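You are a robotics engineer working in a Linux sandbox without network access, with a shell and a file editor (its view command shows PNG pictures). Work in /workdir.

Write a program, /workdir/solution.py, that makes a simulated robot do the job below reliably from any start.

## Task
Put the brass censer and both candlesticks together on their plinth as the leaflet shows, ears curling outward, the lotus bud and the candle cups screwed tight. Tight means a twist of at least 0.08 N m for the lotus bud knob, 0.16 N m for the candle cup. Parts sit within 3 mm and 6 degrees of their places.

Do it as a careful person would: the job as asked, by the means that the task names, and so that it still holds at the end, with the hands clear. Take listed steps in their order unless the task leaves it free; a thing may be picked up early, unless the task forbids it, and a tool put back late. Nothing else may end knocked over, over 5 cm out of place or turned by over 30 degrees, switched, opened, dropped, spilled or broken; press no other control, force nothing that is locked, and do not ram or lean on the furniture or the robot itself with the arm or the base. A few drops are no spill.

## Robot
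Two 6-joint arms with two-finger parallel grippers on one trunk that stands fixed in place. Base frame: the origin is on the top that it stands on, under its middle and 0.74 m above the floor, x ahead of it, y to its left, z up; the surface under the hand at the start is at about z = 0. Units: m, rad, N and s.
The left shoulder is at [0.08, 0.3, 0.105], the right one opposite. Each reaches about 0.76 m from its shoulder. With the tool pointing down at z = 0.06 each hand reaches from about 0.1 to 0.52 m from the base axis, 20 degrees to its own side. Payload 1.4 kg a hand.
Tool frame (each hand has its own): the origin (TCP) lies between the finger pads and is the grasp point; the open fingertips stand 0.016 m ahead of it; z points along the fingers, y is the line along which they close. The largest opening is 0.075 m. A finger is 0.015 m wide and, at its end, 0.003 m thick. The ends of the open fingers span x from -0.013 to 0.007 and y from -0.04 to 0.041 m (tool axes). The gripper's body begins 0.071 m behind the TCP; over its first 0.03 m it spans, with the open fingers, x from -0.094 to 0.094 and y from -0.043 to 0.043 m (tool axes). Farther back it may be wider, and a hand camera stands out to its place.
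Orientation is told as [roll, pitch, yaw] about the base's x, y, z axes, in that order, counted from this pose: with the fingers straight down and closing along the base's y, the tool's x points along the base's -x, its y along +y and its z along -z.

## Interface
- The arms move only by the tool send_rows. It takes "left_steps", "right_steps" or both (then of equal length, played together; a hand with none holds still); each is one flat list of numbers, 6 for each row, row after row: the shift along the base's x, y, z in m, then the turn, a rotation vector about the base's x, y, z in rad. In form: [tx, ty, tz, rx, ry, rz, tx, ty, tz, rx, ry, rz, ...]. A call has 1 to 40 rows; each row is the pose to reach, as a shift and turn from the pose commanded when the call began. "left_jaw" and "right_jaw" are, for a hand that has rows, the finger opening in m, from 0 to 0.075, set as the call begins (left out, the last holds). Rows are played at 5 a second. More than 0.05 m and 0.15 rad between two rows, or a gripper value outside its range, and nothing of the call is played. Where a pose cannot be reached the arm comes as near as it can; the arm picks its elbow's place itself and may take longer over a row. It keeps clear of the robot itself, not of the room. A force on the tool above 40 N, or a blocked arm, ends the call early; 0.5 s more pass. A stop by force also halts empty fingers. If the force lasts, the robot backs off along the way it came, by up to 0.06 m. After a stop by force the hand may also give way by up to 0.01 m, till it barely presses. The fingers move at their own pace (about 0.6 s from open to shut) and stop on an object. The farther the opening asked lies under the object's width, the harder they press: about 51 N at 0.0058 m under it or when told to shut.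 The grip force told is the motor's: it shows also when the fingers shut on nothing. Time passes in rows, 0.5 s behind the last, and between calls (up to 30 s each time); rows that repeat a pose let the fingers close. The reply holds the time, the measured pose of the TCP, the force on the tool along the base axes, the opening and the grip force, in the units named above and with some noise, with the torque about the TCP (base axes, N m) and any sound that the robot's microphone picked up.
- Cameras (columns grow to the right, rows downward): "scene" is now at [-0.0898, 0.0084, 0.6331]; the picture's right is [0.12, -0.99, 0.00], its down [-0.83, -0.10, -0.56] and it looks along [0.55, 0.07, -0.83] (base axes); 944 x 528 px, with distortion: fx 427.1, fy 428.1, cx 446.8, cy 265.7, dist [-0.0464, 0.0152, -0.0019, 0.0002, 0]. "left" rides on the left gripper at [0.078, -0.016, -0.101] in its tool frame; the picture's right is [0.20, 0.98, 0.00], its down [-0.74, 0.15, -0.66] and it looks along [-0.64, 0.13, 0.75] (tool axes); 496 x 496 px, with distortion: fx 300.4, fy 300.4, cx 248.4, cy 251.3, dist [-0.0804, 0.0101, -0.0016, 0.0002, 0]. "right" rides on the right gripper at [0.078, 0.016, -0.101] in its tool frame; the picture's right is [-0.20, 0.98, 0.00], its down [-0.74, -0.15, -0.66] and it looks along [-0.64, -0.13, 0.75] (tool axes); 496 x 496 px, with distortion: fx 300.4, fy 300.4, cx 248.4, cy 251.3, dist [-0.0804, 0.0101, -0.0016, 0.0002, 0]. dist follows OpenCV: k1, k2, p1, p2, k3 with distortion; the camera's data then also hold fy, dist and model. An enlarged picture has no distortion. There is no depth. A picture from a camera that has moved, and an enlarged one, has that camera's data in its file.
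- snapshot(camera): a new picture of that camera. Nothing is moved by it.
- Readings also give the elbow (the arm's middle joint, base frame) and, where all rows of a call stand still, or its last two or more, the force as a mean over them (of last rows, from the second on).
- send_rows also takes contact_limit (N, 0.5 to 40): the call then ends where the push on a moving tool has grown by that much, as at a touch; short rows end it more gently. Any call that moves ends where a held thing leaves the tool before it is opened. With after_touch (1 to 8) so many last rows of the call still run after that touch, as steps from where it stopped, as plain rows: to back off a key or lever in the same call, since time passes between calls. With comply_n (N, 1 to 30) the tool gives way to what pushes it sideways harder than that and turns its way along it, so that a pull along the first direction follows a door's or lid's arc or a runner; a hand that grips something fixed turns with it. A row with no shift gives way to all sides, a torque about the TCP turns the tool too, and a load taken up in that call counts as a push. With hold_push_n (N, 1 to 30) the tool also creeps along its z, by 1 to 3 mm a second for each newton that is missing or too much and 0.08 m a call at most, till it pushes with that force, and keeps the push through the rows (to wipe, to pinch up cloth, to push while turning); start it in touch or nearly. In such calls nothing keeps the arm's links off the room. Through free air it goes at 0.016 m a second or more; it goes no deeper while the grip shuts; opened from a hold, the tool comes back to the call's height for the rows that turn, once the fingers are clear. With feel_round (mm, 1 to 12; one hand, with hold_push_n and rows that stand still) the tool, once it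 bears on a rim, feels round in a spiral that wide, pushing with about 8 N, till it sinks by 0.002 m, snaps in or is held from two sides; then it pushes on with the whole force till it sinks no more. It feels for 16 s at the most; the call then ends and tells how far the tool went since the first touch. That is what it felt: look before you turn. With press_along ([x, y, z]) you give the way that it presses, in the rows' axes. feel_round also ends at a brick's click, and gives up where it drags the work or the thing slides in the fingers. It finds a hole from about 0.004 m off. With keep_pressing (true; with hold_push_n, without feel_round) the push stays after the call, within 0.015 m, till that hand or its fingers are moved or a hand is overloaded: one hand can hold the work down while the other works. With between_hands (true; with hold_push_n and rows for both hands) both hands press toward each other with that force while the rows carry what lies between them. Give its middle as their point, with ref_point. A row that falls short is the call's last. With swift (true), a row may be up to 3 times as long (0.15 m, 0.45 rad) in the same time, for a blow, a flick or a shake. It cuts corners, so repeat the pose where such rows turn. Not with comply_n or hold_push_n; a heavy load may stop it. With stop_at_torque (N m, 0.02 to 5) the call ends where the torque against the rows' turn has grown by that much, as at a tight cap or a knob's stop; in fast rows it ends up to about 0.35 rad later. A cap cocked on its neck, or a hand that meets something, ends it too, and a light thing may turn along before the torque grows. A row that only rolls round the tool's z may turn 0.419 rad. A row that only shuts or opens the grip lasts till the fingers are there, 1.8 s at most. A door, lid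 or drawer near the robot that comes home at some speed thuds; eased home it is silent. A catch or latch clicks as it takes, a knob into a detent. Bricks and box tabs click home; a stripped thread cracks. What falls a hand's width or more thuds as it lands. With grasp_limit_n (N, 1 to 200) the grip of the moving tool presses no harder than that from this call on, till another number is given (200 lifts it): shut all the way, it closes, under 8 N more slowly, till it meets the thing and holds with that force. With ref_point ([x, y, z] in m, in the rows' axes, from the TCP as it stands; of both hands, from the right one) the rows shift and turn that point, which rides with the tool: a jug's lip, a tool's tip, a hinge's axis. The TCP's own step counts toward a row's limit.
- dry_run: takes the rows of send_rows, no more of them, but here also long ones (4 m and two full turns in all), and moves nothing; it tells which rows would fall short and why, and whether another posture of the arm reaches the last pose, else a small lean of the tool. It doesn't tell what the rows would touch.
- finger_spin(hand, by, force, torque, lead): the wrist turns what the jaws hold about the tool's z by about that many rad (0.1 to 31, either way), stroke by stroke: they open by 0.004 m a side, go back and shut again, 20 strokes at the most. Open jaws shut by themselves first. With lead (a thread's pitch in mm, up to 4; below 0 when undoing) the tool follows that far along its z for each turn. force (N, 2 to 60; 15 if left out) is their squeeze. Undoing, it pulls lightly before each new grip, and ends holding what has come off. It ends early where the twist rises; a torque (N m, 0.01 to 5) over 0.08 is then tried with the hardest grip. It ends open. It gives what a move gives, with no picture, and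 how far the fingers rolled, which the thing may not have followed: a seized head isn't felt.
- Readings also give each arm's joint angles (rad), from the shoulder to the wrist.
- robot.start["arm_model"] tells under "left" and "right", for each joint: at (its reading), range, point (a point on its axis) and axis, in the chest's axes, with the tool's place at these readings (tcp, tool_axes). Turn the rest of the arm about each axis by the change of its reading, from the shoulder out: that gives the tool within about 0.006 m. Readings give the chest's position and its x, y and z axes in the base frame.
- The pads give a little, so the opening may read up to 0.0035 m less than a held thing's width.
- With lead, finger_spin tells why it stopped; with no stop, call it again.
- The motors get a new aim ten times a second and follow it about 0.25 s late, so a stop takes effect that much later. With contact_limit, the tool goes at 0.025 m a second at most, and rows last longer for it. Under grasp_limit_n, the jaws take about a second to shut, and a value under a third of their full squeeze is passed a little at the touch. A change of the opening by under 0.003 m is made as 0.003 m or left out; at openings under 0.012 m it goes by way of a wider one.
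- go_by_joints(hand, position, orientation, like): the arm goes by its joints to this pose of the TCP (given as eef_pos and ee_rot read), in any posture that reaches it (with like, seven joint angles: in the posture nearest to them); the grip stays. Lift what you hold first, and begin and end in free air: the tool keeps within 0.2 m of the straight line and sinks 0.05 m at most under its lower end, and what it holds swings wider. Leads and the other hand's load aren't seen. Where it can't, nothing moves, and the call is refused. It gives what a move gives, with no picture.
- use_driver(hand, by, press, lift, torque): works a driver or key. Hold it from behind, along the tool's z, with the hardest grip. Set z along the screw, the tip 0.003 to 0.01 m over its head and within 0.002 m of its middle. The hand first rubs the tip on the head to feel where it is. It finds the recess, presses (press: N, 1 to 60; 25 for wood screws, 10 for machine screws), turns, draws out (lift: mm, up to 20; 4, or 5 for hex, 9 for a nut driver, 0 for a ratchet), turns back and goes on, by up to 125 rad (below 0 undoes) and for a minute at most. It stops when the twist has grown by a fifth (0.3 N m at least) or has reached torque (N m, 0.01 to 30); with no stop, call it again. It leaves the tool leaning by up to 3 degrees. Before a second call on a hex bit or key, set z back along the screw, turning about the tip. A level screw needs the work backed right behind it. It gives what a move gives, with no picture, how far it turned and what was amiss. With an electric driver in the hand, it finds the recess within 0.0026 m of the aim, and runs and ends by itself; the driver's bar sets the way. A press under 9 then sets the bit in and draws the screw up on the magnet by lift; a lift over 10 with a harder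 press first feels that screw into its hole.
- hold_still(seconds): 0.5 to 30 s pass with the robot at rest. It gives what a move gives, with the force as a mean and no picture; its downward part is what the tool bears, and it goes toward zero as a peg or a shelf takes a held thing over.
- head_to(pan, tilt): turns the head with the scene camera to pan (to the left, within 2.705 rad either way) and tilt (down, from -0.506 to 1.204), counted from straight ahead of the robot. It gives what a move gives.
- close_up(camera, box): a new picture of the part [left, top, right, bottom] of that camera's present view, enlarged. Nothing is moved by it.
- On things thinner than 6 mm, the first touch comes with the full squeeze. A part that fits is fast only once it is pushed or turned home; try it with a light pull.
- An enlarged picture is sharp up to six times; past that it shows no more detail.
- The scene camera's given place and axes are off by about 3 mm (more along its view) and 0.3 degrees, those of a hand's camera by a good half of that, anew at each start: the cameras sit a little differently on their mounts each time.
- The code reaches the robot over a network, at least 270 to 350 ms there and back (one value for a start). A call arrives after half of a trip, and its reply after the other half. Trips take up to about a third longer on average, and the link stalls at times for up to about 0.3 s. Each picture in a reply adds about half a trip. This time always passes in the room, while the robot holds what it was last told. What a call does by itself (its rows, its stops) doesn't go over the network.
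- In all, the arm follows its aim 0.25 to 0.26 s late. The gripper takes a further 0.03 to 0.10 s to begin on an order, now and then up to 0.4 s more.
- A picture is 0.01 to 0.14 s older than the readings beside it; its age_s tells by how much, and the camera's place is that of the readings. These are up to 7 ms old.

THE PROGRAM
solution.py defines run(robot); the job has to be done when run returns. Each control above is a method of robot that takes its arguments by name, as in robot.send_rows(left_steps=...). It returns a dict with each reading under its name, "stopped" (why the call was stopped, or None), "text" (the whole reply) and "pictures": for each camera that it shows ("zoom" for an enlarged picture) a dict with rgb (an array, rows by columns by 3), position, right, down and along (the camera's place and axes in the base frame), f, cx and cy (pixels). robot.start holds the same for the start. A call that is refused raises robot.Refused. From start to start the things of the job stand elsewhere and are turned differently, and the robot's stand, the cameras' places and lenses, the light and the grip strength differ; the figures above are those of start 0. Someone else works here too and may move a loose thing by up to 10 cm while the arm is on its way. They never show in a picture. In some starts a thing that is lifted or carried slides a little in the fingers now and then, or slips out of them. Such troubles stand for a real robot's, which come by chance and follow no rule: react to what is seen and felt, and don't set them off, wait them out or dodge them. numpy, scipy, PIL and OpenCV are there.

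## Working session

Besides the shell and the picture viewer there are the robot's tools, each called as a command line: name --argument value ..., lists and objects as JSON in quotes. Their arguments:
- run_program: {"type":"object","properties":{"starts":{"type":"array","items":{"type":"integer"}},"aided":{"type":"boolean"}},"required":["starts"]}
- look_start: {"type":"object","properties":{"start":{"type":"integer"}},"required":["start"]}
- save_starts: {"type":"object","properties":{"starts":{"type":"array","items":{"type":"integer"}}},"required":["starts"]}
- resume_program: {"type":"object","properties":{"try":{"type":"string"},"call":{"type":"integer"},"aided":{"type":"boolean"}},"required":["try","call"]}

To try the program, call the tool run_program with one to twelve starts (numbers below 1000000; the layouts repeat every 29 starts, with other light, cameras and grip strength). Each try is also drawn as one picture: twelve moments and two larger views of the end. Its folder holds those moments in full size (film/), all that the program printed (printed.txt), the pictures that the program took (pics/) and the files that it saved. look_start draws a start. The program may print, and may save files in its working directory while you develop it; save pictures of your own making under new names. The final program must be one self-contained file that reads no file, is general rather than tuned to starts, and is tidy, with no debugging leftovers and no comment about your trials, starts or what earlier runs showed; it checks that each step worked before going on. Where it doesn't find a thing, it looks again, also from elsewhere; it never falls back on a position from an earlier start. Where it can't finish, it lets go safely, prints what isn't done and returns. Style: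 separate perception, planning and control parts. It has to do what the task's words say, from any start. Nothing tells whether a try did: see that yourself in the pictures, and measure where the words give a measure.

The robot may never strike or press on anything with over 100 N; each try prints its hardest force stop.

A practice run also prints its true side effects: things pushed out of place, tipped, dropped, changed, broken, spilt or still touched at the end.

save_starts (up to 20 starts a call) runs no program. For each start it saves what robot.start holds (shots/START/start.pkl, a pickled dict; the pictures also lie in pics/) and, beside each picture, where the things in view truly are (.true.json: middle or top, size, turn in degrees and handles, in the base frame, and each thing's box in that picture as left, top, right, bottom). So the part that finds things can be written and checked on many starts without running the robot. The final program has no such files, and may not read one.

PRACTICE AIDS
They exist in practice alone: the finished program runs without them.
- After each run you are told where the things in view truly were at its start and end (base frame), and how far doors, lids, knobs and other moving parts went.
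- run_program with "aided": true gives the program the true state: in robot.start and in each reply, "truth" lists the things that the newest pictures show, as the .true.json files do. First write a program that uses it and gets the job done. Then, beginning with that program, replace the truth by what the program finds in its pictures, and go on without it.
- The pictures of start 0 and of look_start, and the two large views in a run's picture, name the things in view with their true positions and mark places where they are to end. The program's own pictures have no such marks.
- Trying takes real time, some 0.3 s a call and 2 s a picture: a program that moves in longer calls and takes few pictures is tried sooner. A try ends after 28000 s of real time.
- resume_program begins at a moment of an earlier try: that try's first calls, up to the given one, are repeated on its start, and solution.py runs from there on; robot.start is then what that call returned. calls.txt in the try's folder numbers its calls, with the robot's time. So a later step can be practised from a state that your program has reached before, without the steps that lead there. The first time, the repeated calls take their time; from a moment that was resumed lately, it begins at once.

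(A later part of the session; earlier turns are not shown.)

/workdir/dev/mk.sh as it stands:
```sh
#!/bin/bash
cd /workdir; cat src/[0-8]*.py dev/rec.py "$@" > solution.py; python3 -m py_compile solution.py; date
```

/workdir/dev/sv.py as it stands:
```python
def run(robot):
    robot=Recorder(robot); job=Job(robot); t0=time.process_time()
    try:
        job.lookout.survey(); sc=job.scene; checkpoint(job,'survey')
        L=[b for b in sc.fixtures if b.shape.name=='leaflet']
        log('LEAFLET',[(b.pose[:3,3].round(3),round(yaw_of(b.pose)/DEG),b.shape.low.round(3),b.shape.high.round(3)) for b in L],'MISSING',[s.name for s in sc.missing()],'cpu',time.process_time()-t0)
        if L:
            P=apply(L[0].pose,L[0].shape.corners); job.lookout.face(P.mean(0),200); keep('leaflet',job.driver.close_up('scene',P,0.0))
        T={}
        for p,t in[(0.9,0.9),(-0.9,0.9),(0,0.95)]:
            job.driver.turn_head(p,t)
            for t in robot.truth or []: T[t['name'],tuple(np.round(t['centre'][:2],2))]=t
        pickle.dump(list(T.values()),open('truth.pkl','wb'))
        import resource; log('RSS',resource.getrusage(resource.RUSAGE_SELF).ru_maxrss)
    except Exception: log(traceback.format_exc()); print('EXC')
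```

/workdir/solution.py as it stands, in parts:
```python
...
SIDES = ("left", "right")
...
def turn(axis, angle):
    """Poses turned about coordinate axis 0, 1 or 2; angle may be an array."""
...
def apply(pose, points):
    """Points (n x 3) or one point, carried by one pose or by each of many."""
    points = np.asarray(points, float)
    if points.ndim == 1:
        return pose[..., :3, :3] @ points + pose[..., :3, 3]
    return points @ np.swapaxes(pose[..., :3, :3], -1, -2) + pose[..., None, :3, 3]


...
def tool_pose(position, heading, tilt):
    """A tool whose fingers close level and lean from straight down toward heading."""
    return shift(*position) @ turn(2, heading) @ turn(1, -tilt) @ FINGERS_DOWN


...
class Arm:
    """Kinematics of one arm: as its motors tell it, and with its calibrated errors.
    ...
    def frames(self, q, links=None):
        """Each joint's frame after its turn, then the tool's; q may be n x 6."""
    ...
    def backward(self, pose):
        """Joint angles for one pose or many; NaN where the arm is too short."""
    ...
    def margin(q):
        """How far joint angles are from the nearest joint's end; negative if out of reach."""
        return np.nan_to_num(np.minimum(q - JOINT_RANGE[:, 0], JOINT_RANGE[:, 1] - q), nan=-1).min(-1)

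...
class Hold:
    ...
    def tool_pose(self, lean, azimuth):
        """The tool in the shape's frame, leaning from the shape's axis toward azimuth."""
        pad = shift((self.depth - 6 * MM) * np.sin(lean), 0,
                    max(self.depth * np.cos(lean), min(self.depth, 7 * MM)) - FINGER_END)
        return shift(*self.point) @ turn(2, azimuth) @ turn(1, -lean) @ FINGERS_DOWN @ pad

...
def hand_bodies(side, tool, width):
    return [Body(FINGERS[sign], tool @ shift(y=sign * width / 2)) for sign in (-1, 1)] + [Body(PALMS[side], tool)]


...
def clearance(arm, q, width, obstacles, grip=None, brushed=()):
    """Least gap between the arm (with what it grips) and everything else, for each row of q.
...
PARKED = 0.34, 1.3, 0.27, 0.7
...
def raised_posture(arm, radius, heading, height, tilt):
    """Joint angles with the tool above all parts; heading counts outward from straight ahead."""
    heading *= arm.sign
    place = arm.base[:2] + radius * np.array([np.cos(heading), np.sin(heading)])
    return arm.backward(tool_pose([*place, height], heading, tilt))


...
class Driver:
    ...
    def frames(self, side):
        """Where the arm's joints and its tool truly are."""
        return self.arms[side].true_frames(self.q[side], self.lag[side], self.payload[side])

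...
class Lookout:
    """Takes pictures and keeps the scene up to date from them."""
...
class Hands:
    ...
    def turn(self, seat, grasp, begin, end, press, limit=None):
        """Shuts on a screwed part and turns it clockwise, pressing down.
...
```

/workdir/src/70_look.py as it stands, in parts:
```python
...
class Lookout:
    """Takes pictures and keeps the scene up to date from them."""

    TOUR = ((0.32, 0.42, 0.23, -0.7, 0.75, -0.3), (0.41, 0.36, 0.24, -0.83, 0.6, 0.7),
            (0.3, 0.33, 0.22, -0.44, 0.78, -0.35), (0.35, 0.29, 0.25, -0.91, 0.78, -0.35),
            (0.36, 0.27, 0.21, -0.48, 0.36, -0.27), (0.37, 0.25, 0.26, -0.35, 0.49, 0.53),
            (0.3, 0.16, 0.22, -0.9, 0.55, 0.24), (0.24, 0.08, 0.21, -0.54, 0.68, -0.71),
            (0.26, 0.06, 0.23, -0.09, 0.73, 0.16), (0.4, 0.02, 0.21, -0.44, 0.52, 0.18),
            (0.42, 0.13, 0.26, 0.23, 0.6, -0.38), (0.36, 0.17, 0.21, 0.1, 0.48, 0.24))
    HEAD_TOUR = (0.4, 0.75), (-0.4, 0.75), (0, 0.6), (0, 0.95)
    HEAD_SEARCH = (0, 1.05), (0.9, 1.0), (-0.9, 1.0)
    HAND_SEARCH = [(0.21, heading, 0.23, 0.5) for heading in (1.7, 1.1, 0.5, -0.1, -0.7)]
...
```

```bash
cd /workdir && cat src/50_plan.py src/55_grasp.py src/56_planner.py
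```

```text
# =============================================================================
# Planning: ways that keep clear
# =============================================================================

FAR = 0.04
JOINT_WEIGHTS = np.array([0.35, 0.3, 0.3, 0.18, 0.15, 0.07])
POST_BODY = Body(POST, np.eye(4))


def gaps_between(movers, bodies):
    """Least distance from moving groups of points to bodies, for each of n cases; FAR at most.

    A mover is (n poses, cluster, allowance). A body's pose is one pose, or one for each case.
    """
    middles = np.array([apply(poses, cluster[0]) for poses, cluster, _ in movers])
    radii = np.array([cluster[1] for _, cluster, _ in movers])[:, None]
    gaps = np.full(middles.shape[1], FAR)
    for body in bodies:
        back = inverse(body.pose)
        local = np.einsum("...ij,...j->...i", back[..., :3, :3], middles) + back[..., :3, 3]
        near = norm(local - np.clip(local, body.shape.low, body.shape.high)) - radii < gaps
        for index in np.flatnonzero(near.any(1)):
            poses, (_, _, points), allowance = movers[index]
            cases = np.flatnonzero(near[index] & (gaps > 0))
            relative = (back if back.ndim == 2 else back[cases]) @ poses[cases]
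            gaps[cases] = np.minimum(gaps[cases], body.shape.distance(apply(relative, points)).min(1) + allowance)
    return gaps


def hand_movers(side, tools, width):
    """The fingertips, and the rest of the hand, as movers."""
    fingers = [(tools @ shift(y=sign * width / 2), FINGERS[sign].clusters) for sign in (-1, 1)]
    return ([(poses, clusters[0], 2.5 * MM) for poses, clusters in fingers],
            [(poses, cluster, MM) for poses, clusters in fingers for cluster in clusters[1:]]
            + [(tools, cluster, -MM) for cluster in PALMS[side].clusters])


def clearance(arm, q, width, obstacles, grip=None, brushed=()):
    """Least gap between the arm (with what it grips) and everything else, for each row of q.

    The fingertips may come near brushed bodies.
    """
    frames = arm.frames(q, arm.true_links)
    tips, hand = hand_movers(arm.side, frames[6], width)
    load = [(frames[6] @ grip.pose, grip.part.shape.clusters[0], 0.0)] if grip else []
    limbs = [(frames[joint], cluster, -4 * MM) for joint in (1, 2, 3) for cluster in LIMBS[joint].clusters]
    own = [Body(LIMBS[joint], frames[joint]) for joint in (0, 1)]
    gaps = np.minimum(gaps_between(tips + hand + load + limbs, [POST_BODY] + obstacles),
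                      gaps_between(tips + hand + load, own))
    if brushed:
        gaps = np.minimum(gaps, gaps_between(hand, brushed))
    for poses, (middle, radius, points), allowance in tips + hand + load + limbs:
        low = np.flatnonzero(apply(poses, middle)[:, 2] - radius < gaps)
        heights = poses[low, 2, :3] @ points.T + poses[low, 2, 3:]
        gaps[low] = np.minimum(gaps[low], heights.min(1, initial=1) + allowance)
    return gaps


class Router:
    """Finds a way for one arm through joint space that keeps clear of obstacles."""

    ROUNDS = ((22 * MM, 0, 0), (22 * MM, 50, 0.5), (16 * MM, 60, 1), (11 * MM, 80, 1.5), (7 * MM, 120, 2))

    def __init__(self, arm, start, goal, width, obstacles, grip=None):
        self.arm, self.grip, self.ends = arm, grip, np.array([start, goal])
        self.gaps = lambda q: clearance(arm, q, width, obstacles, grip)
        self.end_gaps, self.end_points = self.gaps(self.ends), arm.forward(self.ends)[:, :3, 3]

    def clear(self, q, wanted):
        """Which postures keep the wanted gap; less will do near the two ends."""
        away = norm(self.arm.forward(q)[:, None, :3, 3] - self.end_points)
        return self.gaps(q) >= np.minimum(wanted, (0.8 * self.end_gaps - MM + 0.15 * away).min(1))

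    def clear_lines(self, starts, ends, wanted):
        """Which straight ways are clear; each is tried ever more finely."""
        good, pieces = np.ones(len(starts), bool), 2
        lengths = (abs(ends - starts) * JOINT_WEIGHTS).sum(1)
        while len(live := np.flatnonzero(good & (lengths > 0.007 * pieces))):
            shares = np.arange(1, pieces, 2)[:, None, None] / pieces
            q = starts[live] + shares * (ends - starts)[live]
            good[live] = self.clear(q.reshape(-1, 6), wanted).reshape(q.shape[:2]).all(0)
            pieces *= 2
        return good

    def lengths(self, nodes):
        """Cost of the way between any two postures; tipping a heavy load counts too."""
        lengths = norm((nodes[:, None] - nodes) * JOINT_WEIGHTS) + 0.03
        if self.grip:
            downs = (self.arm.forward(nodes) @ self.grip.pose)[:, 2, :3]
            tipping = np.minimum(norm(downs - downs[0]), norm(downs - downs[1])) * self.grip.part.shape.mass
            lengths += tipping[:, None] + tipping
        return lengths

    def route(self, rng):
        """The corners of the way after its start; None if none is found."""
        nodes, good = self.ends, np.zeros((2, 2), bool)
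        for wanted, count, wildness in self.ROUNDS:
            fresh = np.r_[waypoints_between(self.arm, self.ends, count, wildness, rng),
                          waypoints_near(self.arm, self.ends, count // 3, rng)]
            nodes = np.r_[nodes, fresh[self.clear(fresh, wanted)]] if len(fresh) else nodes
            lengths, good = self.lengths(nodes), np.pad(good, (0, len(nodes) - len(good)))
            tried = good | np.eye(len(nodes), dtype=bool)
            for attempt in range(5):
                far, before = dijkstra(sparse.csr_matrix(lengths * good), indices=[0, 1], return_predecessors=True)
                guess = np.where(np.isfinite(far), far, lengths[:2] + 1)
                through = guess[0][:, None] + lengths + guess[1]
                through[tried | (np.isinf(far[0])[:, None] & np.isinf(far[1]))] = np.inf
                order = np.argsort(through, axis=None)[:70]
                first, second = np.unravel_index(order[through.flat[order] < far[0, 1]], through.shape)
                if attempt == 4 or not len(first):
                    break
                tried[first, second] = tried[second, first] = True
                good[first, second] = good[second, first] = self.clear_lines(nodes[first], nodes[second], wanted)
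            if np.isfinite(far[0, 1]):
                route = [before[1, 0]]
                while route[-1] != 1:
                    route.append(before[1, route[-1]])
                return nodes[route]
        return None


def waypoints_near(arm, ends, count, rng):
    """Random postures a little above or behind the ends of a way."""
    tools = arm.forward(ends[rng.integers(0, 2, count)])
    tools[:, :3, 3] += (rng.normal(size=(count, 3)) * 0.015 + np.outer(rng.uniform(0, 0.07, count), UP)
                        - tools[:, :3, 2] * rng.uniform(-0.01, 0.05, (count, 1)))
    q = arm.backward(tools)
    return q[arm.margin(q) > 0.02]


def waypoints_between(arm, ends, count, wildness, rng):
    """Random postures, most of them above the ends of a way or above the way itself."""
    share = np.clip(rng.uniform(-0.7, 1.7, (count * 3, 1)), 0, 1)
    tools = arm.forward(ends[0] + share * (ends[1] - ends[0]))
    lift = rng.uniform(0.1, 1, count * 3)
    tools[:, 2, 3] += lift * np.maximum(0.2 + 0.12 * wildness - tools[:, 2, 3], 0.1 * wildness)
    outward = tools[:, :2, 3] - arm.base[:2]
    inward = np.maximum(norm(outward) - 0.22, 0) * np.maximum(rng.uniform(-1, 1, count * 3), 0) * min(2 * wildness, 1)
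    tools[:, :2, 3] += rng.normal(size=(count * 3, 2)) * 0.03 * wildness - unit(outward) * inward[:, None]
    q = arm.backward(tools)
    q[:, 3] = np.minimum(q[:, 3], JOINT_RANGE[3, 1] - 0.12)
    q[:, 3] -= rng.uniform(0, 0.4 * wildness, count * 3) * rng.integers(0, 2, count * 3)
    return q[arm.margin(q) > 0.08][:count]


# =============================================================================
# Planning: grasps
# =============================================================================

LEAST_GAP = 4 * MM
JOINT_MARGIN = 0.035
BACK_OFF = 40 * MM
HOVER = 8 * MM
AZIMUTH_STEP = AZIMUTHS[1]


def strain(arm, q, gaps, strict=1.0):
    """A cost that grows as gaps get narrow and joints near their ends."""
    margin = arm.margin(q)
    cost = (6 * MM / np.maximum(gaps, MM)) ** 2 + 0.04 / np.maximum(margin, 0.01) + 0.1 * q[..., 5] ** 2
    return np.where((gaps >= strict * LEAST_GAP) & (margin >= strict * JOINT_MARGIN), cost, np.inf)


def clockwise(costs, steps):
    """For each azimuth (the last axis), the costs of it and of the next steps clockwise."""
    return np.array([np.roll(costs, step, -1) for step in range(steps + 1)])


class Spot:
    """A pose that a part is taken from or put at, with what each arm can do there.

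    The part goes straight up from it by rise. others gives for each side the bodies of the
    other arm. At a seat the part may be turned to any way in which it looks the same, and
    the hand must be able to give a screwed part its first turn.
    """

    FIRST_TURN = 4

    def __init__(self, shape, pose, rise, things, others, seat=None, part=None, shunned=()):
        self.shape, self.pose, self.rise, self.seat, self.part, self.shunned = shape, pose, rise, seat, part, shunned
        self.brushed = [body for body in things if body.shape.holds and norm(body.pose[:2, 3] - pose[:2, 3]) < 0.01]
        self.obstacles = {side: [b for b in things if b not in self.brushed] + others[side] for side in SIDES}
        self.sweep = self.FIRST_TURN if seat and seat.twist else 0
        every = max(1, round(shape.period / AZIMUTH_STEP)) if seat else len(AZIMUTHS)
        self.turns = np.arange(0, len(AZIMUTHS), every)
        self.tables = {}

    def gaps(self, arm, q, hold, opened):
        return clearance(arm, q, hold.opening if opened else hold.width, self.obstacles[arm.side], None,
                         self.brushed + [Body(self.shape, self.pose)] * opened)

    def costs(self, arm, hold, tools, strict=1.0):
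        """Cost of taking or leaving the part with each tool pose; inf where it can't be done.

        The shut hand goes straight up, and the open hand backs off along its fingers.
        """
        stages = [(tools, True), (shift(z=self.rise) @ tools, False), (tools @ shift(z=-BACK_OFF), True),
                  (tools @ shift(z=-BACK_OFF / 2), True)]
        stages += [(shift(z=height) @ tools, False) for height in np.arange(0.02, self.rise - 0.005, 0.025)]
        costs = np.where(tools[:, 2, 2] < -0.3, 0.0, np.inf)
        for poses, _ in stages[:3]:
            live = np.flatnonzero(costs < np.inf)
            costs[live[arm.margin(arm.backward(poses[live])) < -0.1]] = np.inf
        for poses, opened in stages:
            live = np.flatnonzero(costs < np.inf)
            q = arm.solve(poses[live], rounds=2)
            costs[live[arm.margin(q) < 0]] = np.inf
            q, live = q[costs[live] < np.inf], live[costs[live] < np.inf]
            if len(live):
                costs[live] = np.maximum(costs[live], strain(arm, q, self.gaps(arm, q, hold, opened), strict))
        weight = np.cross(self.pose[:3, :3] @ (self.shape.centre - hold.point), self.shape.mass * GRAVITY * UP)
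        costs += np.nan_to_num(10 * abs(tools[:, :3, 1] @ weight))
        for tool in self.shunned:
            costs += 3 * (norm(tools[:, :3, 3] - tool[:3, 3]) + 0.05 * abs(tools - tool)[:, :3, :3].max((1, 2)) < 0.03)
        return costs

    def table(self, arm):
        """Cost of each grasp, by hold, lean and azimuth."""
        if arm.side not in self.tables:
            costs = np.array([hold.cost + self.costs(arm, hold, (self.pose @ grasps).reshape(-1, 4, 4))
                              for hold, grasps in zip(self.shape.holds, self.shape.grasps)])
            costs = clockwise(costs.reshape(self.shape.grasps.shape[:3]), self.sweep).max(0)
            self.tables[arm.side] = (np.min([np.roll(costs, -k, 2) for k in self.turns], 0)
                                     + 0.25 * (LEANS[:, None] - 27 * DEG) ** 2)
        return self.tables[arm.side]

    def grasp(self, side, costs, flat_index):
        index = np.unravel_index(flat_index, costs.shape)
        return Grasp(side, self.shape.holds[index[0]], self.shape.grasps[index], costs[index])

    def grasps(self, arm):
        """All grasps that work here."""
        costs = self.table(arm)
        return [self.grasp(arm.side, costs, index) for index in np.flatnonzero(np.isfinite(costs))]

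    def spin_for(self, arm, grip):
        """The best turn of a gripped part here, and how far the hand can go on clockwise; None if none works."""
        costs = self.costs(arm, grip.hold, self.pose @ turn(2, AZIMUTHS) @ inverse(grip.pose), strict=0.4)
        reach = np.cumprod(np.isfinite(clockwise(costs, 8)), 0).sum(0) - 1
        total = clockwise(costs, self.sweep).max(0) - 0.1 * reach * (self.sweep > 0)
        best = self.turns[total[self.turns].argmin()]
        return (AZIMUTHS[best], reach[best] * AZIMUTH_STEP) if np.isfinite(total[best]) else None


class Grasp:
    """A way for one hand to grip a part; pose is the tool's in the part's frame."""

    def __init__(self, side, hold, pose, cost=0.0):
        self.side, self.hold, self.pose, self.cost = side, hold, pose, cost


def direct_grasp(arms, source, target):
    """The cheapest grasp that serves at both spots; None if there is none."""
    grasps = []
    for side, arm in arms.items():
        near = max(norm(spot.pose[:2, 3] - arm.base[:2]) for spot in (source, target)) < 0.74
        if near and np.isfinite(source.table(arm)).any():
            costs = source.table(arm) + target.table(arm)
            grasps.append(source.grasp(side, costs, costs.argmin()))
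    return cheapest(grasps)


def cheapest(choices):
    return min((c for c in choices if c and np.isfinite(c.cost)), key=lambda choice: choice.cost, default=None)


class Stroke:
    """A way to turn a seated part: a grasp at azimuth 0, and the azimuths to come in at, begin at and end at."""

    def __init__(self, grasp, entry, begin, end, cost):
        self.grasp, self.entry, self.begin, self.end, self.cost = grasp, entry, begin, end, cost


def best_stroke(arm, spot, press, longest):
    """The best stroke of one arm that can press down with press (N), of longest steps at most."""
    hold, grasps = spot.shape.holds[0], spot.shape.grasps[0]
    tools = (spot.pose @ grasps).reshape(-1, 4, 4)
    q = arm.solve(tools, rounds=2)
    live = np.flatnonzero((arm.margin(q) > 0) & (tools[:, 2, 2] < -0.45))
    if not len(live):
        return None
    q = q[live]
    aims = q + arm.lead(q, np.zeros(3), -press * UP)
    robot = [body for body in spot.obstacles[arm.side] if body.shape.look == "robot"]
    pressable = (arm.margin(aims) > 0.015) & (clearance(arm, aims, hold.width, robot) > 2 * LEAST_GAP)
    costs = np.full(len(tools), np.inf)
    costs[live] = np.where(pressable, strain(arm, q, spot.gaps(arm, q, hold, True)), np.inf)
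    costs, entries = costs.reshape(grasps.shape[:2]), spot.costs(arm, hold, tools).reshape(grasps.shape[:2])
    strokes = []
    for steps in range(3, longest + 1):
        ways_in = clockwise(entries, steps)
        total = clockwise(costs, steps).max(0) + 0.3 * ways_in.min(0) + 2 * LEANS[:, None] ** 2 + 25 / steps
        lean, begin = np.unravel_index(total.argmin(), total.shape)
        azimuths = (begin - np.array([ways_in[:, lean, begin].argmin(), 0, steps])) * AZIMUTH_STEP
        strokes.append(Stroke(Grasp(arm.side, hold, grasps[lean, 0]), *azimuths, total.min()))
    return cheapest(strokes)


class Handover:
    """A part passes from one hand to the other, with the giving tool at a pose in the air."""

    def __init__(self, giving, taking, tool, cost):
        self.giving, self.taking, self.tool, self.cost = giving, taking, tool, cost


def hand_gaps(pairs):
    """Least gaps between two hands at one part, as the second comes in and the first leaves."""
    gaps = np.empty(len(pairs))
    for holds in {(a.hold, b.hold) for a, b in pairs}:
        chosen = [i for i, (a, b) in enumerate(pairs) if (a.hold, b.hold) == holds]
        first, second = (np.array([pairs[i][k].pose for i in chosen]) for k in (0, 1))
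        giver, taker = pairs[0][0].side, pairs[0][1].side
        stages = [stage for back in (shift(), shift(z=-BACK_OFF / 2), shift(z=-BACK_OFF))
                  for stage in ((first, holds[0].width, second @ back, holds[1].opening),
                                (first @ back, holds[0].opening, second, holds[1].width))]
        gaps[chosen] = np.min([gaps_between(sum(hand_movers(taker, b, b_width), []), hand_bodies(giver, a, a_width))
                               for a, a_width, b, b_width in stages], 0)
    return gaps


def best_handover(arms, givings, takings, things, rng):
    """The best handover from one of the giving grasps to one of the taking ones; None if there is none."""
    if not givings or not takings:
        return None
    pairs = list(itertools.product(givings, takings))
    pairs = [pairs[i] for i in rng.permutation(len(pairs))[:500]]
    gaps = hand_gaps(pairs)
    pairs = [(a, b, a.cost + b.cost + (10 * MM / gap) ** 2) for (a, b), gap in zip(pairs, gaps) if gap > 1.5 * LEAST_GAP]
    if not pairs:
        return None
    pairs = sorted(pairs, key=lambda pair: pair[2])[:40]
    giver, taker = arms[pairs[0][0].side], arms[pairs[0][1].side]
    q = rng.uniform([0.3, -0.7, 0.9, -0.6, 0.5, -1.8], [1.4, 0.6, 2.4, 1.4, 2.6, 1.8], (30000, 6))
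    tools = giver.forward(q)
    q = q[(abs(tools[:, :3, 3] - [0.33, 0, 0.28]) < [0.1, 0.13, 0.06]).all(1) & (tools[:, 2, 2] < 0.2)]
    which = rng.integers(0, len(pairs), len(q))
    tools = giver.frames(q, giver.true_links)[6]
    reaching = tools @ np.array([inverse(a.pose) @ b.pose for a, b, _ in pairs])[which]
    margins = np.min([arm.margin(arm.solve(poses @ shift(z=-back), rounds=1))
                      for arm, poses in ((giver, tools), (taker, reaching)) for back in (0, BACK_OFF)], 0)
    costs = np.array([cost for _, _, cost in pairs])[which] + 0.3 / np.maximum(margins, 1e-3) + reaching[:, 2, 2]
    kept = [i for i in np.argsort(costs)[:80] if margins[i] > 0.12]
    if not kept:
        return None
    q, other = q[kept], taker.solve(reaching[kept], rounds=2)
    for arm, own, far_arm, far in ((giver, q, taker, other), (taker, other, giver, q)):
        limbs = robot_bodies(far_arm.side, far_arm.frames(far, far_arm.true_links), 0.0)[3:]
        costs[kept] += strain(arm, own, clearance(arm, own, 0.03, things + limbs) / 3)
    best = kept[costs[kept].argmin()]
    return cheapest([Handover(*pairs[which[best]][:2], tools[best], costs[best])])


# =============================================================================
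# Planning: the next move
# =============================================================================

PARKED = 0.34, 1.3, 0.27, 0.7
PARKED_IN_FRONT = 0.29, -0.3, 0.35, 1.0


def raised_posture(arm, radius, heading, height, tilt):
    """Joint angles with the tool above all parts; heading counts outward from straight ahead."""
    heading *= arm.sign
    place = arm.base[:2] + radius * np.array([np.cos(heading), np.sin(heading)])
    return arm.backward(tool_pose([*place, height], heading, tilt))


class Move:
    """A part is taken with a grasp, to go to a seat; with no seat, to lie better."""

    def __init__(self, part, grasp, seat):
        self.part, self.grasp, self.seat, self.tries = part, grasp, seat, 0


class Planner:
    """Chooses which part goes next, with which hand and grasp, and by what way."""

    def __init__(self, arms, scene, rng):
        self.arms, self.scene, self.rng, self.shunned = arms, scene, rng, []

    def spot(self, shape, pose, rise, without=(), **details):
        others = {OTHER[side]: robot_bodies(side, arm.frames(raised_posture(arm, *PARKED)), WIDE_OPEN)
                  for side, arm in self.arms.items()}
        return Spot(shape, pose, rise, self.scene.things(without), others, shunned=self.shunned, **details)

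    def source(self, part):
        spot = self.spot(part.shape, part.pose, 35 * MM, [part], part=part)
        spot.rise = max([spot.rise] + [body.box[:, 2].max() - part.pose[2, 3] + HOVER for body in spot.brushed])
        return spot

    def target(self, seat, without=()):
        return self.spot(seat.shape, seat.pose, seat.entry + HOVER, without, seat=seat)

    def next_move(self, seats):
        """The first move toward filling one of the seats, which all take the same shape."""
        parts = [part for part in self.scene.loose if part.shape is seats[0].shape]
        sources = [self.source(part) for part in parts]
        pairs = list(itertools.product(sources, [self.target(seat, parts) for seat in seats]))
        direct = {pair: direct_grasp(self.arms, *pair) for pair in pairs}
        cost = {(a, b): direct[a, b].cost if direct[a, b] else 20 + 5 * norm(a.pose[:3, 3] - b.pose[:3, 3])
                for a, b in pairs}

        def with_twin(pair):
            return 1.001 * cost[pair] + sum(cost[other] for other in pairs if not set(other) & set(pair))

        for source, target in sorted(pairs, key=with_twin):
            if direct[source, target]:
                return Move(source.part, direct[source, target], target.seat)
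            move = self.by_relay(source, target) or self.by_handover(source, target)
            if move:
                return move
        grasps = [(grasp, source) for source in sources for arm in self.arms.values() for grasp in source.grasps(arm)]
        if not grasps:
            raise Trouble(f"no hand can get at the {seats[0].shape.name}")
        grasp, source = min(grasps, key=lambda choice: choice[0].cost + self.rng.uniform(0, 2))
        return Move(source.part, grasp, None)

    def by_relay(self, source, target):
        """A move to a place on the table where the part stands and can be gripped anew."""
        if source.shape is EAR:
            return None
        users = [[arm for arm in self.arms.values() if np.isfinite(spot.table(arm)).any()] for spot in (source, target)]
        best = None
        for place in self.free_places(source.part, users)[:10] if all(users) else ():
            for rest in source.shape.turned(np.eye(4), 60 * DEG):
                seat = Seat(source.shape, offset=shift(*place) @ rest)
                first = direct_grasp(self.arms, source, self.target(seat, [source.part]))
                second = first and direct_grasp(self.arms, self.spot(source.shape, seat.pose, 35 * MM, [source.part]),
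                                                target)
                if second:
                    first.cost += second.cost
                    if cheapest([best and best.grasp, first]) is first:
                        best = Move(source.part, first, seat)
            if best and best.grasp.cost < 8:
                break
        return best

    def by_handover(self, source, target):
        handover = cheapest([best_handover(self.arms, source.grasps(self.arms[side]),
                                           target.grasps(self.arms[OTHER[side]]),
                                           self.scene.things([source.part]), self.rng) for side in SIDES])
        return handover and Move(source.part, handover.giving, target.seat)

    def handover(self, grip, seat):
        """A handover of the gripped part to a grasp that can seat it; None if there is none."""
        takings = self.target(seat).grasps(self.arms[OTHER[grip.side]])
        return best_handover(self.arms, [Grasp(grip.side, grip.hold, inverse(grip.pose))], takings,
                             self.scene.things(), self.rng)

    def free_places(self, part, users):
        """Places on the table with room for a part, well apart; first those handy to an arm of each group."""
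        places = level_grid((0.05, 0.52), (-0.7, 0.7), 0.02, 0.0).reshape(-1, 3)
        places = places[(places[:, :2] @ self.scene.table[:, :2].T + self.scene.table[:, 2]).max(1) < 0]
        room = np.min([body.shape.distance(apply(inverse(body.pose), places + 0.015 * UP))
                       for body in self.scene.things([part]) + [POST_BODY]], 0) - part.shape.high[0]
        costs = (0.03 / np.maximum(room, MM)) ** 2
        for arms in users:
            costs += np.min([((norm(places[:, :2] - arm.base[:2]) - 0.35) / 0.15) ** 4 for arm in arms], 0)
        chosen = []
        for index in np.argsort(costs):
            if room[index] > 0.012 and all(norm(places[index] - other) > 0.05 for other in chosen):
                chosen.append(places[index])
        return chosen

    def place_to_rest(self, grip):
        """A seat on the table where the gripped part can be left."""
        shape, arm = grip.part.shape, self.arms[grip.side]
        places = self.free_places(grip.part, [[arm], [arm], [self.arms[OTHER[grip.side]]]])[:12]
        lowest = sorted(shape.rests, key=lambda rest: apply(rest, shape.centre)[2])[:2]
        for rest, place in itertools.product([np.eye(4)] * (shape is not EAR) + lowest, places):
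            for pose in self.rng.permutation(shape.turned(rest, 30 * DEG)):
                seat = Seat(shape, offset=shift(*place) @ pose)
                room = gaps_between([(seat.pose[None], shape.clusters[0], 0.0)], self.scene.things())[0]
                if room > 0.01 and self.target(seat).spin_for(arm, grip):
                    return seat
        raise Trouble(f"there is no place to set the {shape.name} down")

    def stroke(self, seat, press, longest):
        spot = self.spot(seat.shape, seat.pose, 0.0, [seat.part])
        return cheapest([best_stroke(arm, spot, press, longest) for arm in self.arms.values()])
```

```bash
cd /workdir && cat src/75_hands.py; dev/mk.sh dev/sv.py
```

```text
# =============================================================================
# Control: taking, seating and screwing
# =============================================================================

class Hands:
    """The work at the parts. engaged tells which hands are at one, with the hold that each uses."""

    STAND_OFF = 0.12
    LIGHT_PRESS, FIRM_PRESS = 3.0, 16.0
    TAPS = np.array([(0, 0), (0, 0), (0.8, 0), (-0.8, 0), (0, 0.8), (0, -0.8)]) * MM

    def __init__(self, driver, scene, mover, lookout, planner):
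        self.driver, self.scene, self.mover, self.lookout, self.planner = driver, scene, mover, lookout, planner
        self.engaged, self.free_height = {}, None

    def glide(self, side, pose, *arguments, **options):
        self.mover.check(side, self.driver.glide(side, pose, *arguments, **options))

    def approach(self, side, tool, jaw=None):
        """Takes a hand to a pose, and looks from a way off whether things still stand as known."""
        arm = self.driver.arms[side]
        route = self.mover.route(side, arm.solve(tool, 0.0, self.driver.payload[side]), jaw or 0.0)
        far = np.flatnonzero(norm(arm.forward(route)[:, :3, 3] - tool[:3, 3]) > self.STAND_OFF)
        pause = min(far[-1] + 1, len(route) - 1) if len(far) else 0
        if pause:
            self.mover.follow(side, route[:pause], jaw and min(jaw, self.driver.width(side)))
        if self.lookout.review(side, tool[:3, 3]):
            raise Trouble("things have been moved")
        self.mover.follow(side, route[pause:], jaw)

    def enter(self, grasp, tool):
        """Brings the open fingers around a part from in front of it."""
        side = grasp.side
        if norm(apply(inverse(tool), self.driver.pose(side)[:3, 3])[:2]) > 5 * MM:
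            self.glide(side, tool @ shift(z=-BACK_OFF))
        self.engaged[side] = grasp.hold
        self.glide(side, tool @ shift(z=-12 * MM))
        self.glide(side, tool, 0.006)

    def check_width(self, side, hold, name):
        log("  shut", self.driver.width(side), self.driver.readings[side + "_gripper_force"])  #D
        if abs(self.driver.width(side) + MM - hold.width) > 4.5 * MM:
            raise Trouble(f"the fingers have not shut on the {name}")

    def shut_on(self, part, grasp):
        """Grips a measured part; returns the grip."""
        side, tool = grasp.side, part.pose @ grasp.pose
        self.enter(grasp, tool)
        log("  at grasp", mm(difference(self.driver.pose(side), tool)))  #D
        pose = inverse(self.driver.pose(side)) @ part.pose
        self.mover.check(side, self.driver.set_jaw(side, 0.0))
        self.check_width(side, grasp.hold, part.shape.name)
        pose[1, 3] -= apply(pose, grasp.hold.point)[1]
        self.driver.load_point[side] = apply(pose, part.shape.centre)
        return Grip(side, part, grasp.hold, pose)

    def open_and_leave(self, side):
        """Takes all force off a part, opens the fingers, and backs off along them."""
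        here, hold = self.driver.pose(side), self.engaged.pop(side)
        self.driver.trim[side] = np.zeros(6)
        self.driver.glide(side, here, learn=0, payload=0.0)
        self.driver.set_jaw(side, hold.opening)
        arm = self.driver.arms[side]
        ways = here @ np.array([shift(z=-share * BACK_OFF) for share in (1, 0.75, 0.5, 0.25, 0)])
        self.glide(side, ways[np.argmax(arm.margin(arm.solve(ways)) > 0)], learn=0)

    def get_clear(self):
        """Takes the hands away from the parts that they are at; a gripped part is lifted free."""
        for side in list(self.engaged):
            if self.mover.grip(side):
                here = self.driver.pose(side)
                del self.engaged[side]
                self.glide(side, shift(z=max(self.free_height - here[2, 3], 0)) @ here, 0.006,
                           payload=self.scene.grip.part.shape.mass)
            else:
                self.open_and_leave(side)

    def take(self, move):
        """Picks a loose part up."""
        part, grasp, side = move.part, move.grasp, move.grasp.side
        self.mover.park(OTHER[side])
        self.approach(side, part.pose @ grasp.pose @ shift(z=-BACK_OFF), grasp.hold.opening)
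        self.lookout.locate(part, side)
        spot, tool = self.planner.source(part), part.pose @ grasp.pose
        if not np.isfinite(spot.costs(self.driver.arms[side], grasp.hold, tool[None], strict=0.4)[0]):
            raise Trouble(f"the {part.shape.name} needs another grasp")
        self.planner.shunned.append(tool)
        grip = self.shut_on(part, grasp)
        self.scene.forget(part)
        self.scene.grip, self.free_height = grip, tool[2, 3] + spot.rise
        self.glide(side, shift(z=spot.rise) @ tool, 0.008, payload=part.shape.mass)
        del self.engaged[side]
        self.planner.shunned.pop()
        log("  lifted", mm(difference(self.driver.pose(side), shift(z=spot.rise) @ tool)), self.driver.width(side))  #D
        self.lookout.measure_grip()
        log("  centre", side, (apply(grip.pose, grasp.hold.point) / MM).round(1))  #D

    def hand_over(self, handover):
        """Passes the gripped part to the other hand."""
        giver, taking, part = self.scene.grip.side, handover.taking, self.scene.grip.part
        self.mover.park(taking.side)
        self.mover.travel(giver, self.driver.arms[giver].solve(handover.tool))
        self.lookout.measure_grip()
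        before = self.driver.arms[taking.side].solve(part.pose @ taking.pose @ shift(z=-BACK_OFF))
        self.mover.travel(taking.side, before, taking.hold.opening)
        probe = self.lookout.sight_offered(taking.side)
        grip = self.shut_on(probe, taking)
        self.engaged[giver], grip.part = self.scene.grip.hold, part
        self.scene.grip = grip
        del self.engaged[taking.side]
        self.glide(taking.side, self.driver.pose(taking.side), learn=0, payload=part.shape.mass)
        self.open_and_leave(giver)
        self.mover.park(giver)
        self.lookout.measure_grip()

    def put(self, seat, spin, sweep):
        """Brings the gripped part to a seat, lowers it home, and lets it go."""
        grip, side = self.scene.grip, self.scene.grip.side
        arm = self.driver.arms[side]

        def tool(height, aside=(0, 0)):
            return seat.raised(height) @ shift(*aside) @ turn(2, spin) @ inverse(grip.pose)

        arrivals = np.array([tool(seat.entry + height) for height in (26 * MM, 20 * MM, 14 * MM, HOVER)])
        self.mover.park(OTHER[side])
        q = arm.solve(arrivals)
        roomy = (arm.margin(q) > JOINT_MARGIN) & (self.mover.gaps(side, np.nan_to_num(q)) > LEAST_GAP)
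        self.approach(side, arrivals[np.argmax(roomy) if roomy.any() else -1])
        self.lookout.measure_grip(seat if seat.base else None)
        if not np.isfinite(self.planner.target(seat).costs(arm, grip.hold, tool(0)[None], strict=0.2)[0]):
            raise Trouble(f"the {seat.shape.name} has shifted in the fingers")
        self.engaged[side], self.free_height = grip.hold, tool(seat.entry + HOVER)[2, 3]
        for aside in self.TAPS:
            if seat.base:
                self.line_up(seat, functools.partial(tool, aside=aside))
            if self.lower(seat, functools.partial(tool, aside=aside)):
                break
            self.glide(side, tool(seat.entry + 5 * MM), 0.006, learn=0, payload=seat.shape.mass)
        else:
            raise Trouble(f"the {seat.shape.name} does not go into its seat")
        grip.part.pose = self.driver.pose(side) @ grip.pose
        self.scene.fill(seat, grip.part)
        seat.tight = False
        if seat.twist:
            self.turn(seat, Grasp(side, grip.hold, inverse(grip.pose)), spin, spin - sweep, self.LIGHT_PRESS)
        self.open_and_leave(side)
        if seat.base:
            self.lookout.inspect(seat, [side])
        else:
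            self.lookout.locate(grip.part, side)

    def line_up(self, seat, tool):
        """Holds the gripped part just over its seat, until the pictures show it in line."""
        grip, side = self.scene.grip, self.scene.grip.side

        def miss(height):
            return difference(self.driver.pose(side) @ grip.pose, tool(seat.entry + height) @ grip.pose)

        for heights in ((6 * MM, 4 * MM, 2.5 * MM), (2.5 * MM, 2 * MM), (2 * MM, 2 * MM), (2 * MM, 2 * MM)):
            for height in heights:
                self.glide(side, tool(seat.entry + height), 0.004)
                log("   settle", mm(miss(height)))  #D
                if height < 3 * MM and norm(miss(height)[:2]) < 0.4 * MM:
                    break
            self.lookout.measure_grip(seat)
            log("  miss", mm(miss(height)), self.driver.width(side))  #D
            if norm(miss(height)[:2]) < 0.6 * MM and norm(miss(height)[3:]) < 1.5 * DEG:
                return

    def lower(self, seat, tool):
        """Lowers the gripped part. Returns whether it went home."""
        grip, side = self.scene.grip, self.scene.grip.side
        home = THREAD * (seat.twist > 0)

        def height():
            return (self.driver.pose(side) @ grip.pose)[2, 3] - seat.pose[2, 3]

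        for stage in np.arange(seat.entry - 7 * MM, 5 * MM, -30 * MM):
            self.glide(side, tool(stage), 0.003 if stage > seat.entry - 0.01 else 0.006, learn=0)
            log("  down", round(stage / MM), mm(difference(self.driver.pose(side), tool(stage))))  #D
            if height() > stage + 4.5 * MM:
                return False
        self.glide(side, tool(home - 2 * MM), 0.004, learn=0, payload=-0.1, late=True)
        log("  home", mm(difference(self.driver.pose(side), tool(home))), self.driver.readings[side + "_wrist_force"])  #D
        return height() < home + 2.5 * MM or not seat.base

    def stroke_poses(self, seat, grasp, azimuths):
        return seat.raised(seat.error(seat.part)[1]) @ turn(2, azimuths) @ grasp.pose

    def turn(self, seat, grasp, begin, end, press, limit=None):
        """Shuts on a screwed part and turns it clockwise, pressing down.

        With a limit (N m) the turn ends where the twist reaches it. Returns whether it did.
        """
        side, load = grasp.side, -press / GRAVITY
        self.driver.load_point[side] = apply(inverse(grasp.pose), grasp.hold.point)
        start = self.stroke_poses(seat, grasp, np.full(6, begin))
        loads = np.interp(range(6), (2, 5), (self.driver.payload[side], load))
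        self.mover.check(side, self.driver.trace(side, start, loads, jaw=0.0))
        self.check_width(side, grasp.hold, seat.shape.name)
        azimuths = np.linspace(begin, end, int((begin - end) / (0.05 if limit else 0.125)) + 2)[1:]
        stopped = self.driver.trace(side, self.stroke_poses(seat, grasp, azimuths), stop_at_torque=limit or 0.7)
        local = inverse(seat.pose) @ self.driver.pose(side) @ inverse(grasp.pose)
        log("  turn", press, limit, round(begin / DEG), round(end / DEG), round(wrap(yaw_of(local) - end) / DEG), (local[:3, 3] / MM).round(1), round(lean_of(local) / DEG, 1), stopped, self.driver.readings[side + "_wrist_force"], self.driver.readings[side + "_moment"], self.driver.width(side))  #D
        turned = wrap(begin - yaw_of(local))
        sunk = min(max(turned, 0) / (2 * np.pi) * PITCH, max(seat.error(seat.part)[1], 0))
        seat.part.pose = seat.part.pose @ shift(z=-sunk)
        if stopped and not (limit and "torque" in stopped):
            self.mover.check(side, stopped)
        return bool(stopped) and turned < 25 * DEG

    def come_round(self, seat, stroke, azimuth):
        """Lets a screwed part go, and takes the open hand around it to an azimuth."""
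        grasp, side = stroke.grasp, stroke.grasp.side
        middle = (stroke.begin + stroke.end) / 2
        now = middle + wrap(yaw_of(inverse(seat.pose) @ self.driver.pose(side) @ inverse(grasp.pose)) - middle)
        if self.driver.payload[side]:
            loads = np.linspace(self.driver.payload[side], 0, 3)[1:]
            self.mover.check(side, self.driver.trace(side, self.stroke_poses(seat, grasp, np.full(2, now)), loads))
        azimuths = np.r_[[now] * 3, np.linspace(now, azimuth, int(abs(azimuth - now) / 0.13) + 2)[1:], azimuth]
        self.mover.check(side, self.driver.trace(side, self.stroke_poses(seat, grasp, azimuths), jaw=grasp.hold.opening))

    def engage(self, seat, press, longest):
        """Brings open fingers around a screwed part. Returns the stroke that they are to make."""
        stroke = self.planner.stroke(seat, press, longest)
        if stroke is None:
            raise Trouble(f"no hand can turn the {seat.shape.name}")
        grasp, side = stroke.grasp, stroke.grasp.side
        log("STROKE", side, press, round(np.arccos(-grasp.pose[2, 2]) / DEG), (np.array([stroke.entry, stroke.begin, stroke.end]) / DEG).round(), round(stroke.cost, 1))  #D
        self.mover.park(OTHER[side])
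        self.approach(side, self.stroke_poses(seat, grasp, stroke.entry) @ shift(z=-BACK_OFF), grasp.hold.opening)
        self.lookout.inspect(seat, [side])
        tool = self.stroke_poses(seat, grasp, stroke.entry)
        self.planner.shunned.append(tool)
        self.enter(grasp, tool)
        return stroke

    def disengage(self, seat, stroke):
        self.come_round(seat, stroke, stroke.entry)
        self.open_and_leave(stroke.grasp.side)
        self.planner.shunned.pop()

    def run_down(self, seat):
        """Screws a part down lightly, until it is seen to sit on its base."""
        stroke = self.engage(seat, self.LIGHT_PRESS, 10)
        each, idle = (stroke.begin - stroke.end) / (2 * np.pi) * PITCH, 0
        while (height := seat.error(seat.part)[1]) > 0.5 * MM and idle < 2:
            count = int(min(6, np.ceil(height / each)))
            for _ in range(count):
                self.come_round(seat, stroke, stroke.begin)
                self.turn(seat, stroke.grasp, stroke.begin, stroke.end, self.LIGHT_PRESS * (1 + idle))
            self.come_round(seat, stroke, stroke.entry)
            self.lookout.inspect(seat, [stroke.grasp.side])
            idle += height - seat.error(seat.part)[1] < 0.3 * count * each
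        self.disengage(seat, stroke)
        if height > THREAD - MM:
            self.scene.fill(Seat(seat.shape), seat.part)
        if height > 1.5 * MM:
            raise Trouble(f"the {seat.shape.name} does not screw down")

    def tighten(self, seat):
        """Screws a part home, pressing so that what it sits on bears the twist, until that is felt twice."""
        if seat.error(seat.part)[1] > 0.8 * MM:
            self.run_down(seat)
        stroke, felt = self.engage(seat, self.FIRM_PRESS, 5), 0
        for _ in range(12):
            self.come_round(seat, stroke, stroke.begin)
            held = self.turn(seat, stroke.grasp, stroke.begin, stroke.end, self.FIRM_PRESS, 1.3 * seat.twist)
            felt = felt + 1 if held else 0
            if felt == 2:
                self.come_round(seat, stroke, stroke.begin)
                self.turn(seat, stroke.grasp, stroke.begin, stroke.end, self.FIRM_PRESS, 2.2 * seat.twist)
                break
        self.disengage(seat, stroke)
        self.lookout.inspect(seat, [stroke.grasp.side])
        seat.tight = felt == 2 and seat.error(seat.part)[1] < 1.2 * MM
        if not seat.tight:
            raise Trouble(f"the {seat.shape.name} is not felt to be tight")


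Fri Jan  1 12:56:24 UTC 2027
```

```bash
cd /workdir && cat > /tmp/t1.py <<'E'
import os
os.chdir('/tmp')
exec(open('/workdir/solution.py').read())
rng=np.random.default_rng(0)
for side in SIDES:
    arm=Arm(side)
    place=np.array([0.397,0.297*arm.sign])
    qs=[arm.backward(tool_pose([*place,0.126],0,0.0))]+[arm.backward(tool_pose([*place, *way[:1]], 0, way[1])) for way in ((0.165, 0.15), (0.23, 0.6))]
    qs.append(raised_posture(arm,*PARKED))
    for x, y, z, heading, tilt, roll in Lookout.TOUR:
        qs.append(arm.backward(tool_pose([x, y * arm.sign, z], heading * arm.sign, tilt) @ turn(2, roll * arm.sign)))
    qs.append(raised_posture(arm,*PARKED))
    for a,b in zip(qs,qs[1:]):
        q=np.linspace(a,b,15); fr=arm.frames(q)
        P=np.concatenate([apply(bd.pose,bd.shape.corners) for bd in hand_bodies(side,fr[6],0.075)],1)
        print(side,round(float(arm.margin(b)),2),'minz',P[...,2].min().round(3),'maxx',P[...,0].max().round(3),'gap',clearance(arm,q,0.075,[]).min().round(3))
    break
E
python3 /tmp/t1.py
```

```text
left 0.15 minz 0.111 maxx 0.497 gap 0.04
left 0.46 minz 0.149 maxx 0.487 gap 0.04
left 0.44 minz 0.214 maxx 0.451 gap 0.04
left -0.01 minz 0.206 maxx 0.39 gap 0.04
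left 0.08 minz 0.207 maxx 0.453 gap 0.04
left 0.42 minz 0.195 maxx 0.453 gap 0.04
left 0.17 minz 0.195 maxx 0.43 gap 0.04
left 0.2 minz 0.19 maxx 0.447 gap 0.04
left 0.19 minz 0.19 maxx 0.452 gap 0.04
left 0.36 minz 0.199 maxx 0.444 gap 0.04
left 0.57 minz 0.179 maxx 0.371 gap 0.04
left 0.32 minz 0.179 maxx 0.306 gap 0.04
left 0.32 minz 0.19 maxx 0.479 gap 0.04
left 0.15 minz 0.19 maxx 0.486 gap 0.04
left 0.3 minz 0.189 maxx 0.486 gap 0.04
left 0.44 minz 0.189 maxx 0.465 gap 0.04
```

```bash
cd /workdir && cat > /tmp/t2.py <<'E'
import os
os.chdir('/tmp')
exec(open('/workdir/solution.py').read())
arm=Arm('left')
for t in [(0.32, 0.42, 0.23, -0.7, 0.75, -0.3),(0.35,0.41,0.23,-0.55,0.75,-0.3),(0.36,0.42,0.23,-0.5,0.7,-0.2),(0.41, 0.36, 0.24, -0.83, 0.6, 0.7)]:
    x, y, z, heading, tilt, roll=t
    q=arm.backward(tool_pose([x, y * arm.sign, z], heading * arm.sign, tilt) @ turn(2, roll * arm.sign)); print(t,q,arm.margin(q))
E
python3 /tmp/t2.py
```

```text
(0.32, 0.42, 0.23, -0.7, 0.75, -0.3) [-0.7287  0.0294  1.4395  1.5415  0.8301 -1.0777] -0.005524443956756997
(0.35, 0.41, 0.23, -0.55, 0.75, -0.3) [-0.6277 -0.0154  1.5     1.3142  0.8897 -0.7552] 0.22178754157689062
(0.36, 0.42, 0.23, -0.5, 0.7, -0.2) [-0.599   0.0212  1.4463  1.3085  0.9596 -0.7824] 0.22751604151643834
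(0.41, 0.36, 0.24, -0.83, 0.6, 0.7) [-0.3054  0.0985  1.3073  1.4549  1.0333 -1.7575] 0.08110279257938657
```

```bash
cd /workdir && sed -i 's/TOUR = ((0.32, 0.42, 0.23, -0.7, 0.75, -0.3), (0.41, 0.36, 0.24, -0.83, 0.6, 0.7),/TOUR = ((0.35, 0.41, 0.23, -0.55, 0.75, -0.3), (0.41, 0.36, 0.24, -0.75, 0.63, 0.65),/' src/70_look.py && dev/mk.sh dev/sv.py
```

```text
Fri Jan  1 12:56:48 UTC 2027
```

run_program --starts '[0,1]' --aided true

```text
start 0: the program ran to its end; ended at 205 s after 133 calls; force stops 0; side effects: none; picture: runs/017_start0/film.png
truly, at the start (base frame, m): altar plinth middle [0.258, -0.02, 0.013], turned -12.0 degrees; censer stand middle [0.333, 0.228, 0.028], turned -26.0 degrees; censer bowl middle [0.136, 0.492, 0.038], turned 87.0 degrees; censer ear middle [0.241, -0.176, 0.048], turned -89.0 degrees; censer ear middle [0.286, -0.176, 0.048], turned -89.0 degrees; censer lid middle [0.286, -0.295, 0.022], turned 179.0 degrees; candlestick foot middle [0.364, 0.338, 0.074], turned -110.0 degrees; fluted stem middle [0.266, 0.534, 0.025], turned 1.0 degrees; drip pan middle [0.442, 0.466, 0.008], turned 101.0 degrees; candlestick foot middle [0.422, 0.123, 0.074], turned 23.0 degrees; drip pan middle [0.424, -0.419, 0.008], turned 66.0 degrees; plain neck middle [0.47, -0.305, 0.019], turned 178.0 degrees; lotus bud knob middle [0.526, -0.255, 0.013], turned 107.0 degrees; candle cup middle [0.182, 0.21, 0.017], turned 177.0 degrees; candle cup middle [0.419, -0.195, 0.017], turned -109.0 degrees; ear block middle [0.264, -0.166, 0.013], turned -89.0 degrees
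truly, at the end (base frame, m): altar plinth middle [0.258, -0.02, 0.013], turned -12.0 degrees; censer stand middle [0.333, 0.228, 0.028], turned -26.0 degrees; censer bowl middle [0.136, 0.492, 0.038], turned 87.0 degrees; censer ear middle [0.241, -0.176, 0.048], turned -89.0 degrees; censer ear middle [0.286, -0.176, 0.048], turned -89.0 degrees; censer lid middle [0.286, -0.295, 0.022], turned 179.0 degrees; candlestick foot middle [0.364, 0.338, 0.074], turned -110.0 degrees; fluted stem middle [0.266, 0.534, 0.025], turned 1.0 degrees; drip pan middle [0.442, 0.466, 0.008], turned 101.0 degrees; plain neck middle [0.219, 0.461, 0.019], turned -104.0 degrees; candlestick foot middle [0.422, 0.123, 0.074], turned 23.0 degrees; drip pan middle [0.424, -0.419, 0.008], turned 66.0 degrees; plain neck middle [0.47, -0.305, 0.019], turned 178.0 degrees; lotus bud knob middle [0.526, -0.255, 0.013], turned 107.0 degrees; candle cup middle [0.182, 0.21, 0.017], turned 177.0 degrees; candle cup middle [0.419, -0.195, 0.017], turned -109.0 degrees

start 1: the program ran to its end; ended at 206 s after 129 calls; force stops 0; side effects: none; picture: runs/017_start1/film.png
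truly, at the start (base frame, m): altar plinth middle [0.283, -0.154, 0.013], turned -76.0 degrees; censer stand middle [0.455, -0.142, 0.028], turned -59.0 degrees; censer bowl middle [0.249, 0.156, 0.038], turned 103.0 degrees; censer ear middle [0.267, -0.422, 0.048], turned -94.0 degrees; censer ear middle [0.312, -0.425, 0.048], turned -94.0 degrees; censer lid middle [0.142, -0.41, 0.022], turned -168.0 degrees; candlestick foot middle [0.444, 0.252, 0.074], turned 80.0 degrees; fluted stem middle [0.18, 0.286, 0.025], turned -172.0 degrees; drip pan middle [0.394, 0.129, 0.008], turned 65.0 degrees; plain neck middle [0.518, 0.143, 0.019], turned 166.0 degrees; candlestick foot middle [0.455, -0.249, 0.074], turned -95.0 degrees; fluted stem middle [0.161, -0.622, 0.025], turned 150.0 degrees; drip pan middle [0.42, -0.472, 0.008], turned -30.0 degrees; plain neck middle [0.328, -0.568, 0.019], turned 159.0 degrees; lotus bud knob middle [0.167, -0.512, 0.013], turned -56.0 degrees; candle cup middle [0.26, 0.266, 0.017], turned 31.0 degrees
truly, at the end (base frame, m): altar plinth middle [0.283, -0.154, 0.013], turned -76.0 degrees; censer stand middle [0.455, -0.142, 0.028], turned -59.0 degrees; censer bowl middle [0.249, 0.156, 0.038], turned 103.0 degrees; censer ear middle [0.267, -0.422, 0.048], turned -94.0 degrees; censer ear middle [0.312, -0.425, 0.048], turned -94.0 degrees; censer lid middle [0.142, -0.41, 0.022], turned -168.0 degrees; candlestick foot middle [0.444, 0.252, 0.074], turned 80.0 degrees; fluted stem middle [0.18, 0.286, 0.025], turned -172.0 degrees; drip pan middle [0.394, 0.129, 0.008], turned 65.0 degrees; plain neck middle [0.518, 0.143, 0.019], turned 166.0 degrees; candlestick foot middle [0.455, -0.249, 0.074], turned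 -95.0 degrees; fluted stem middle [0.161, -0.622, 0.025], turned 150.0 degrees; drip pan middle [0.42, -0.472, 0.008], turned -30.0 degrees; plain neck middle [0.328, -0.568, 0.019], turned 159.0 degrees; lotus bud knob middle [0.167, -0.512, 0.013], turned -56.0 degrees; candle cup middle [0.26, 0.266, 0.017], turned 31.0 degrees
```

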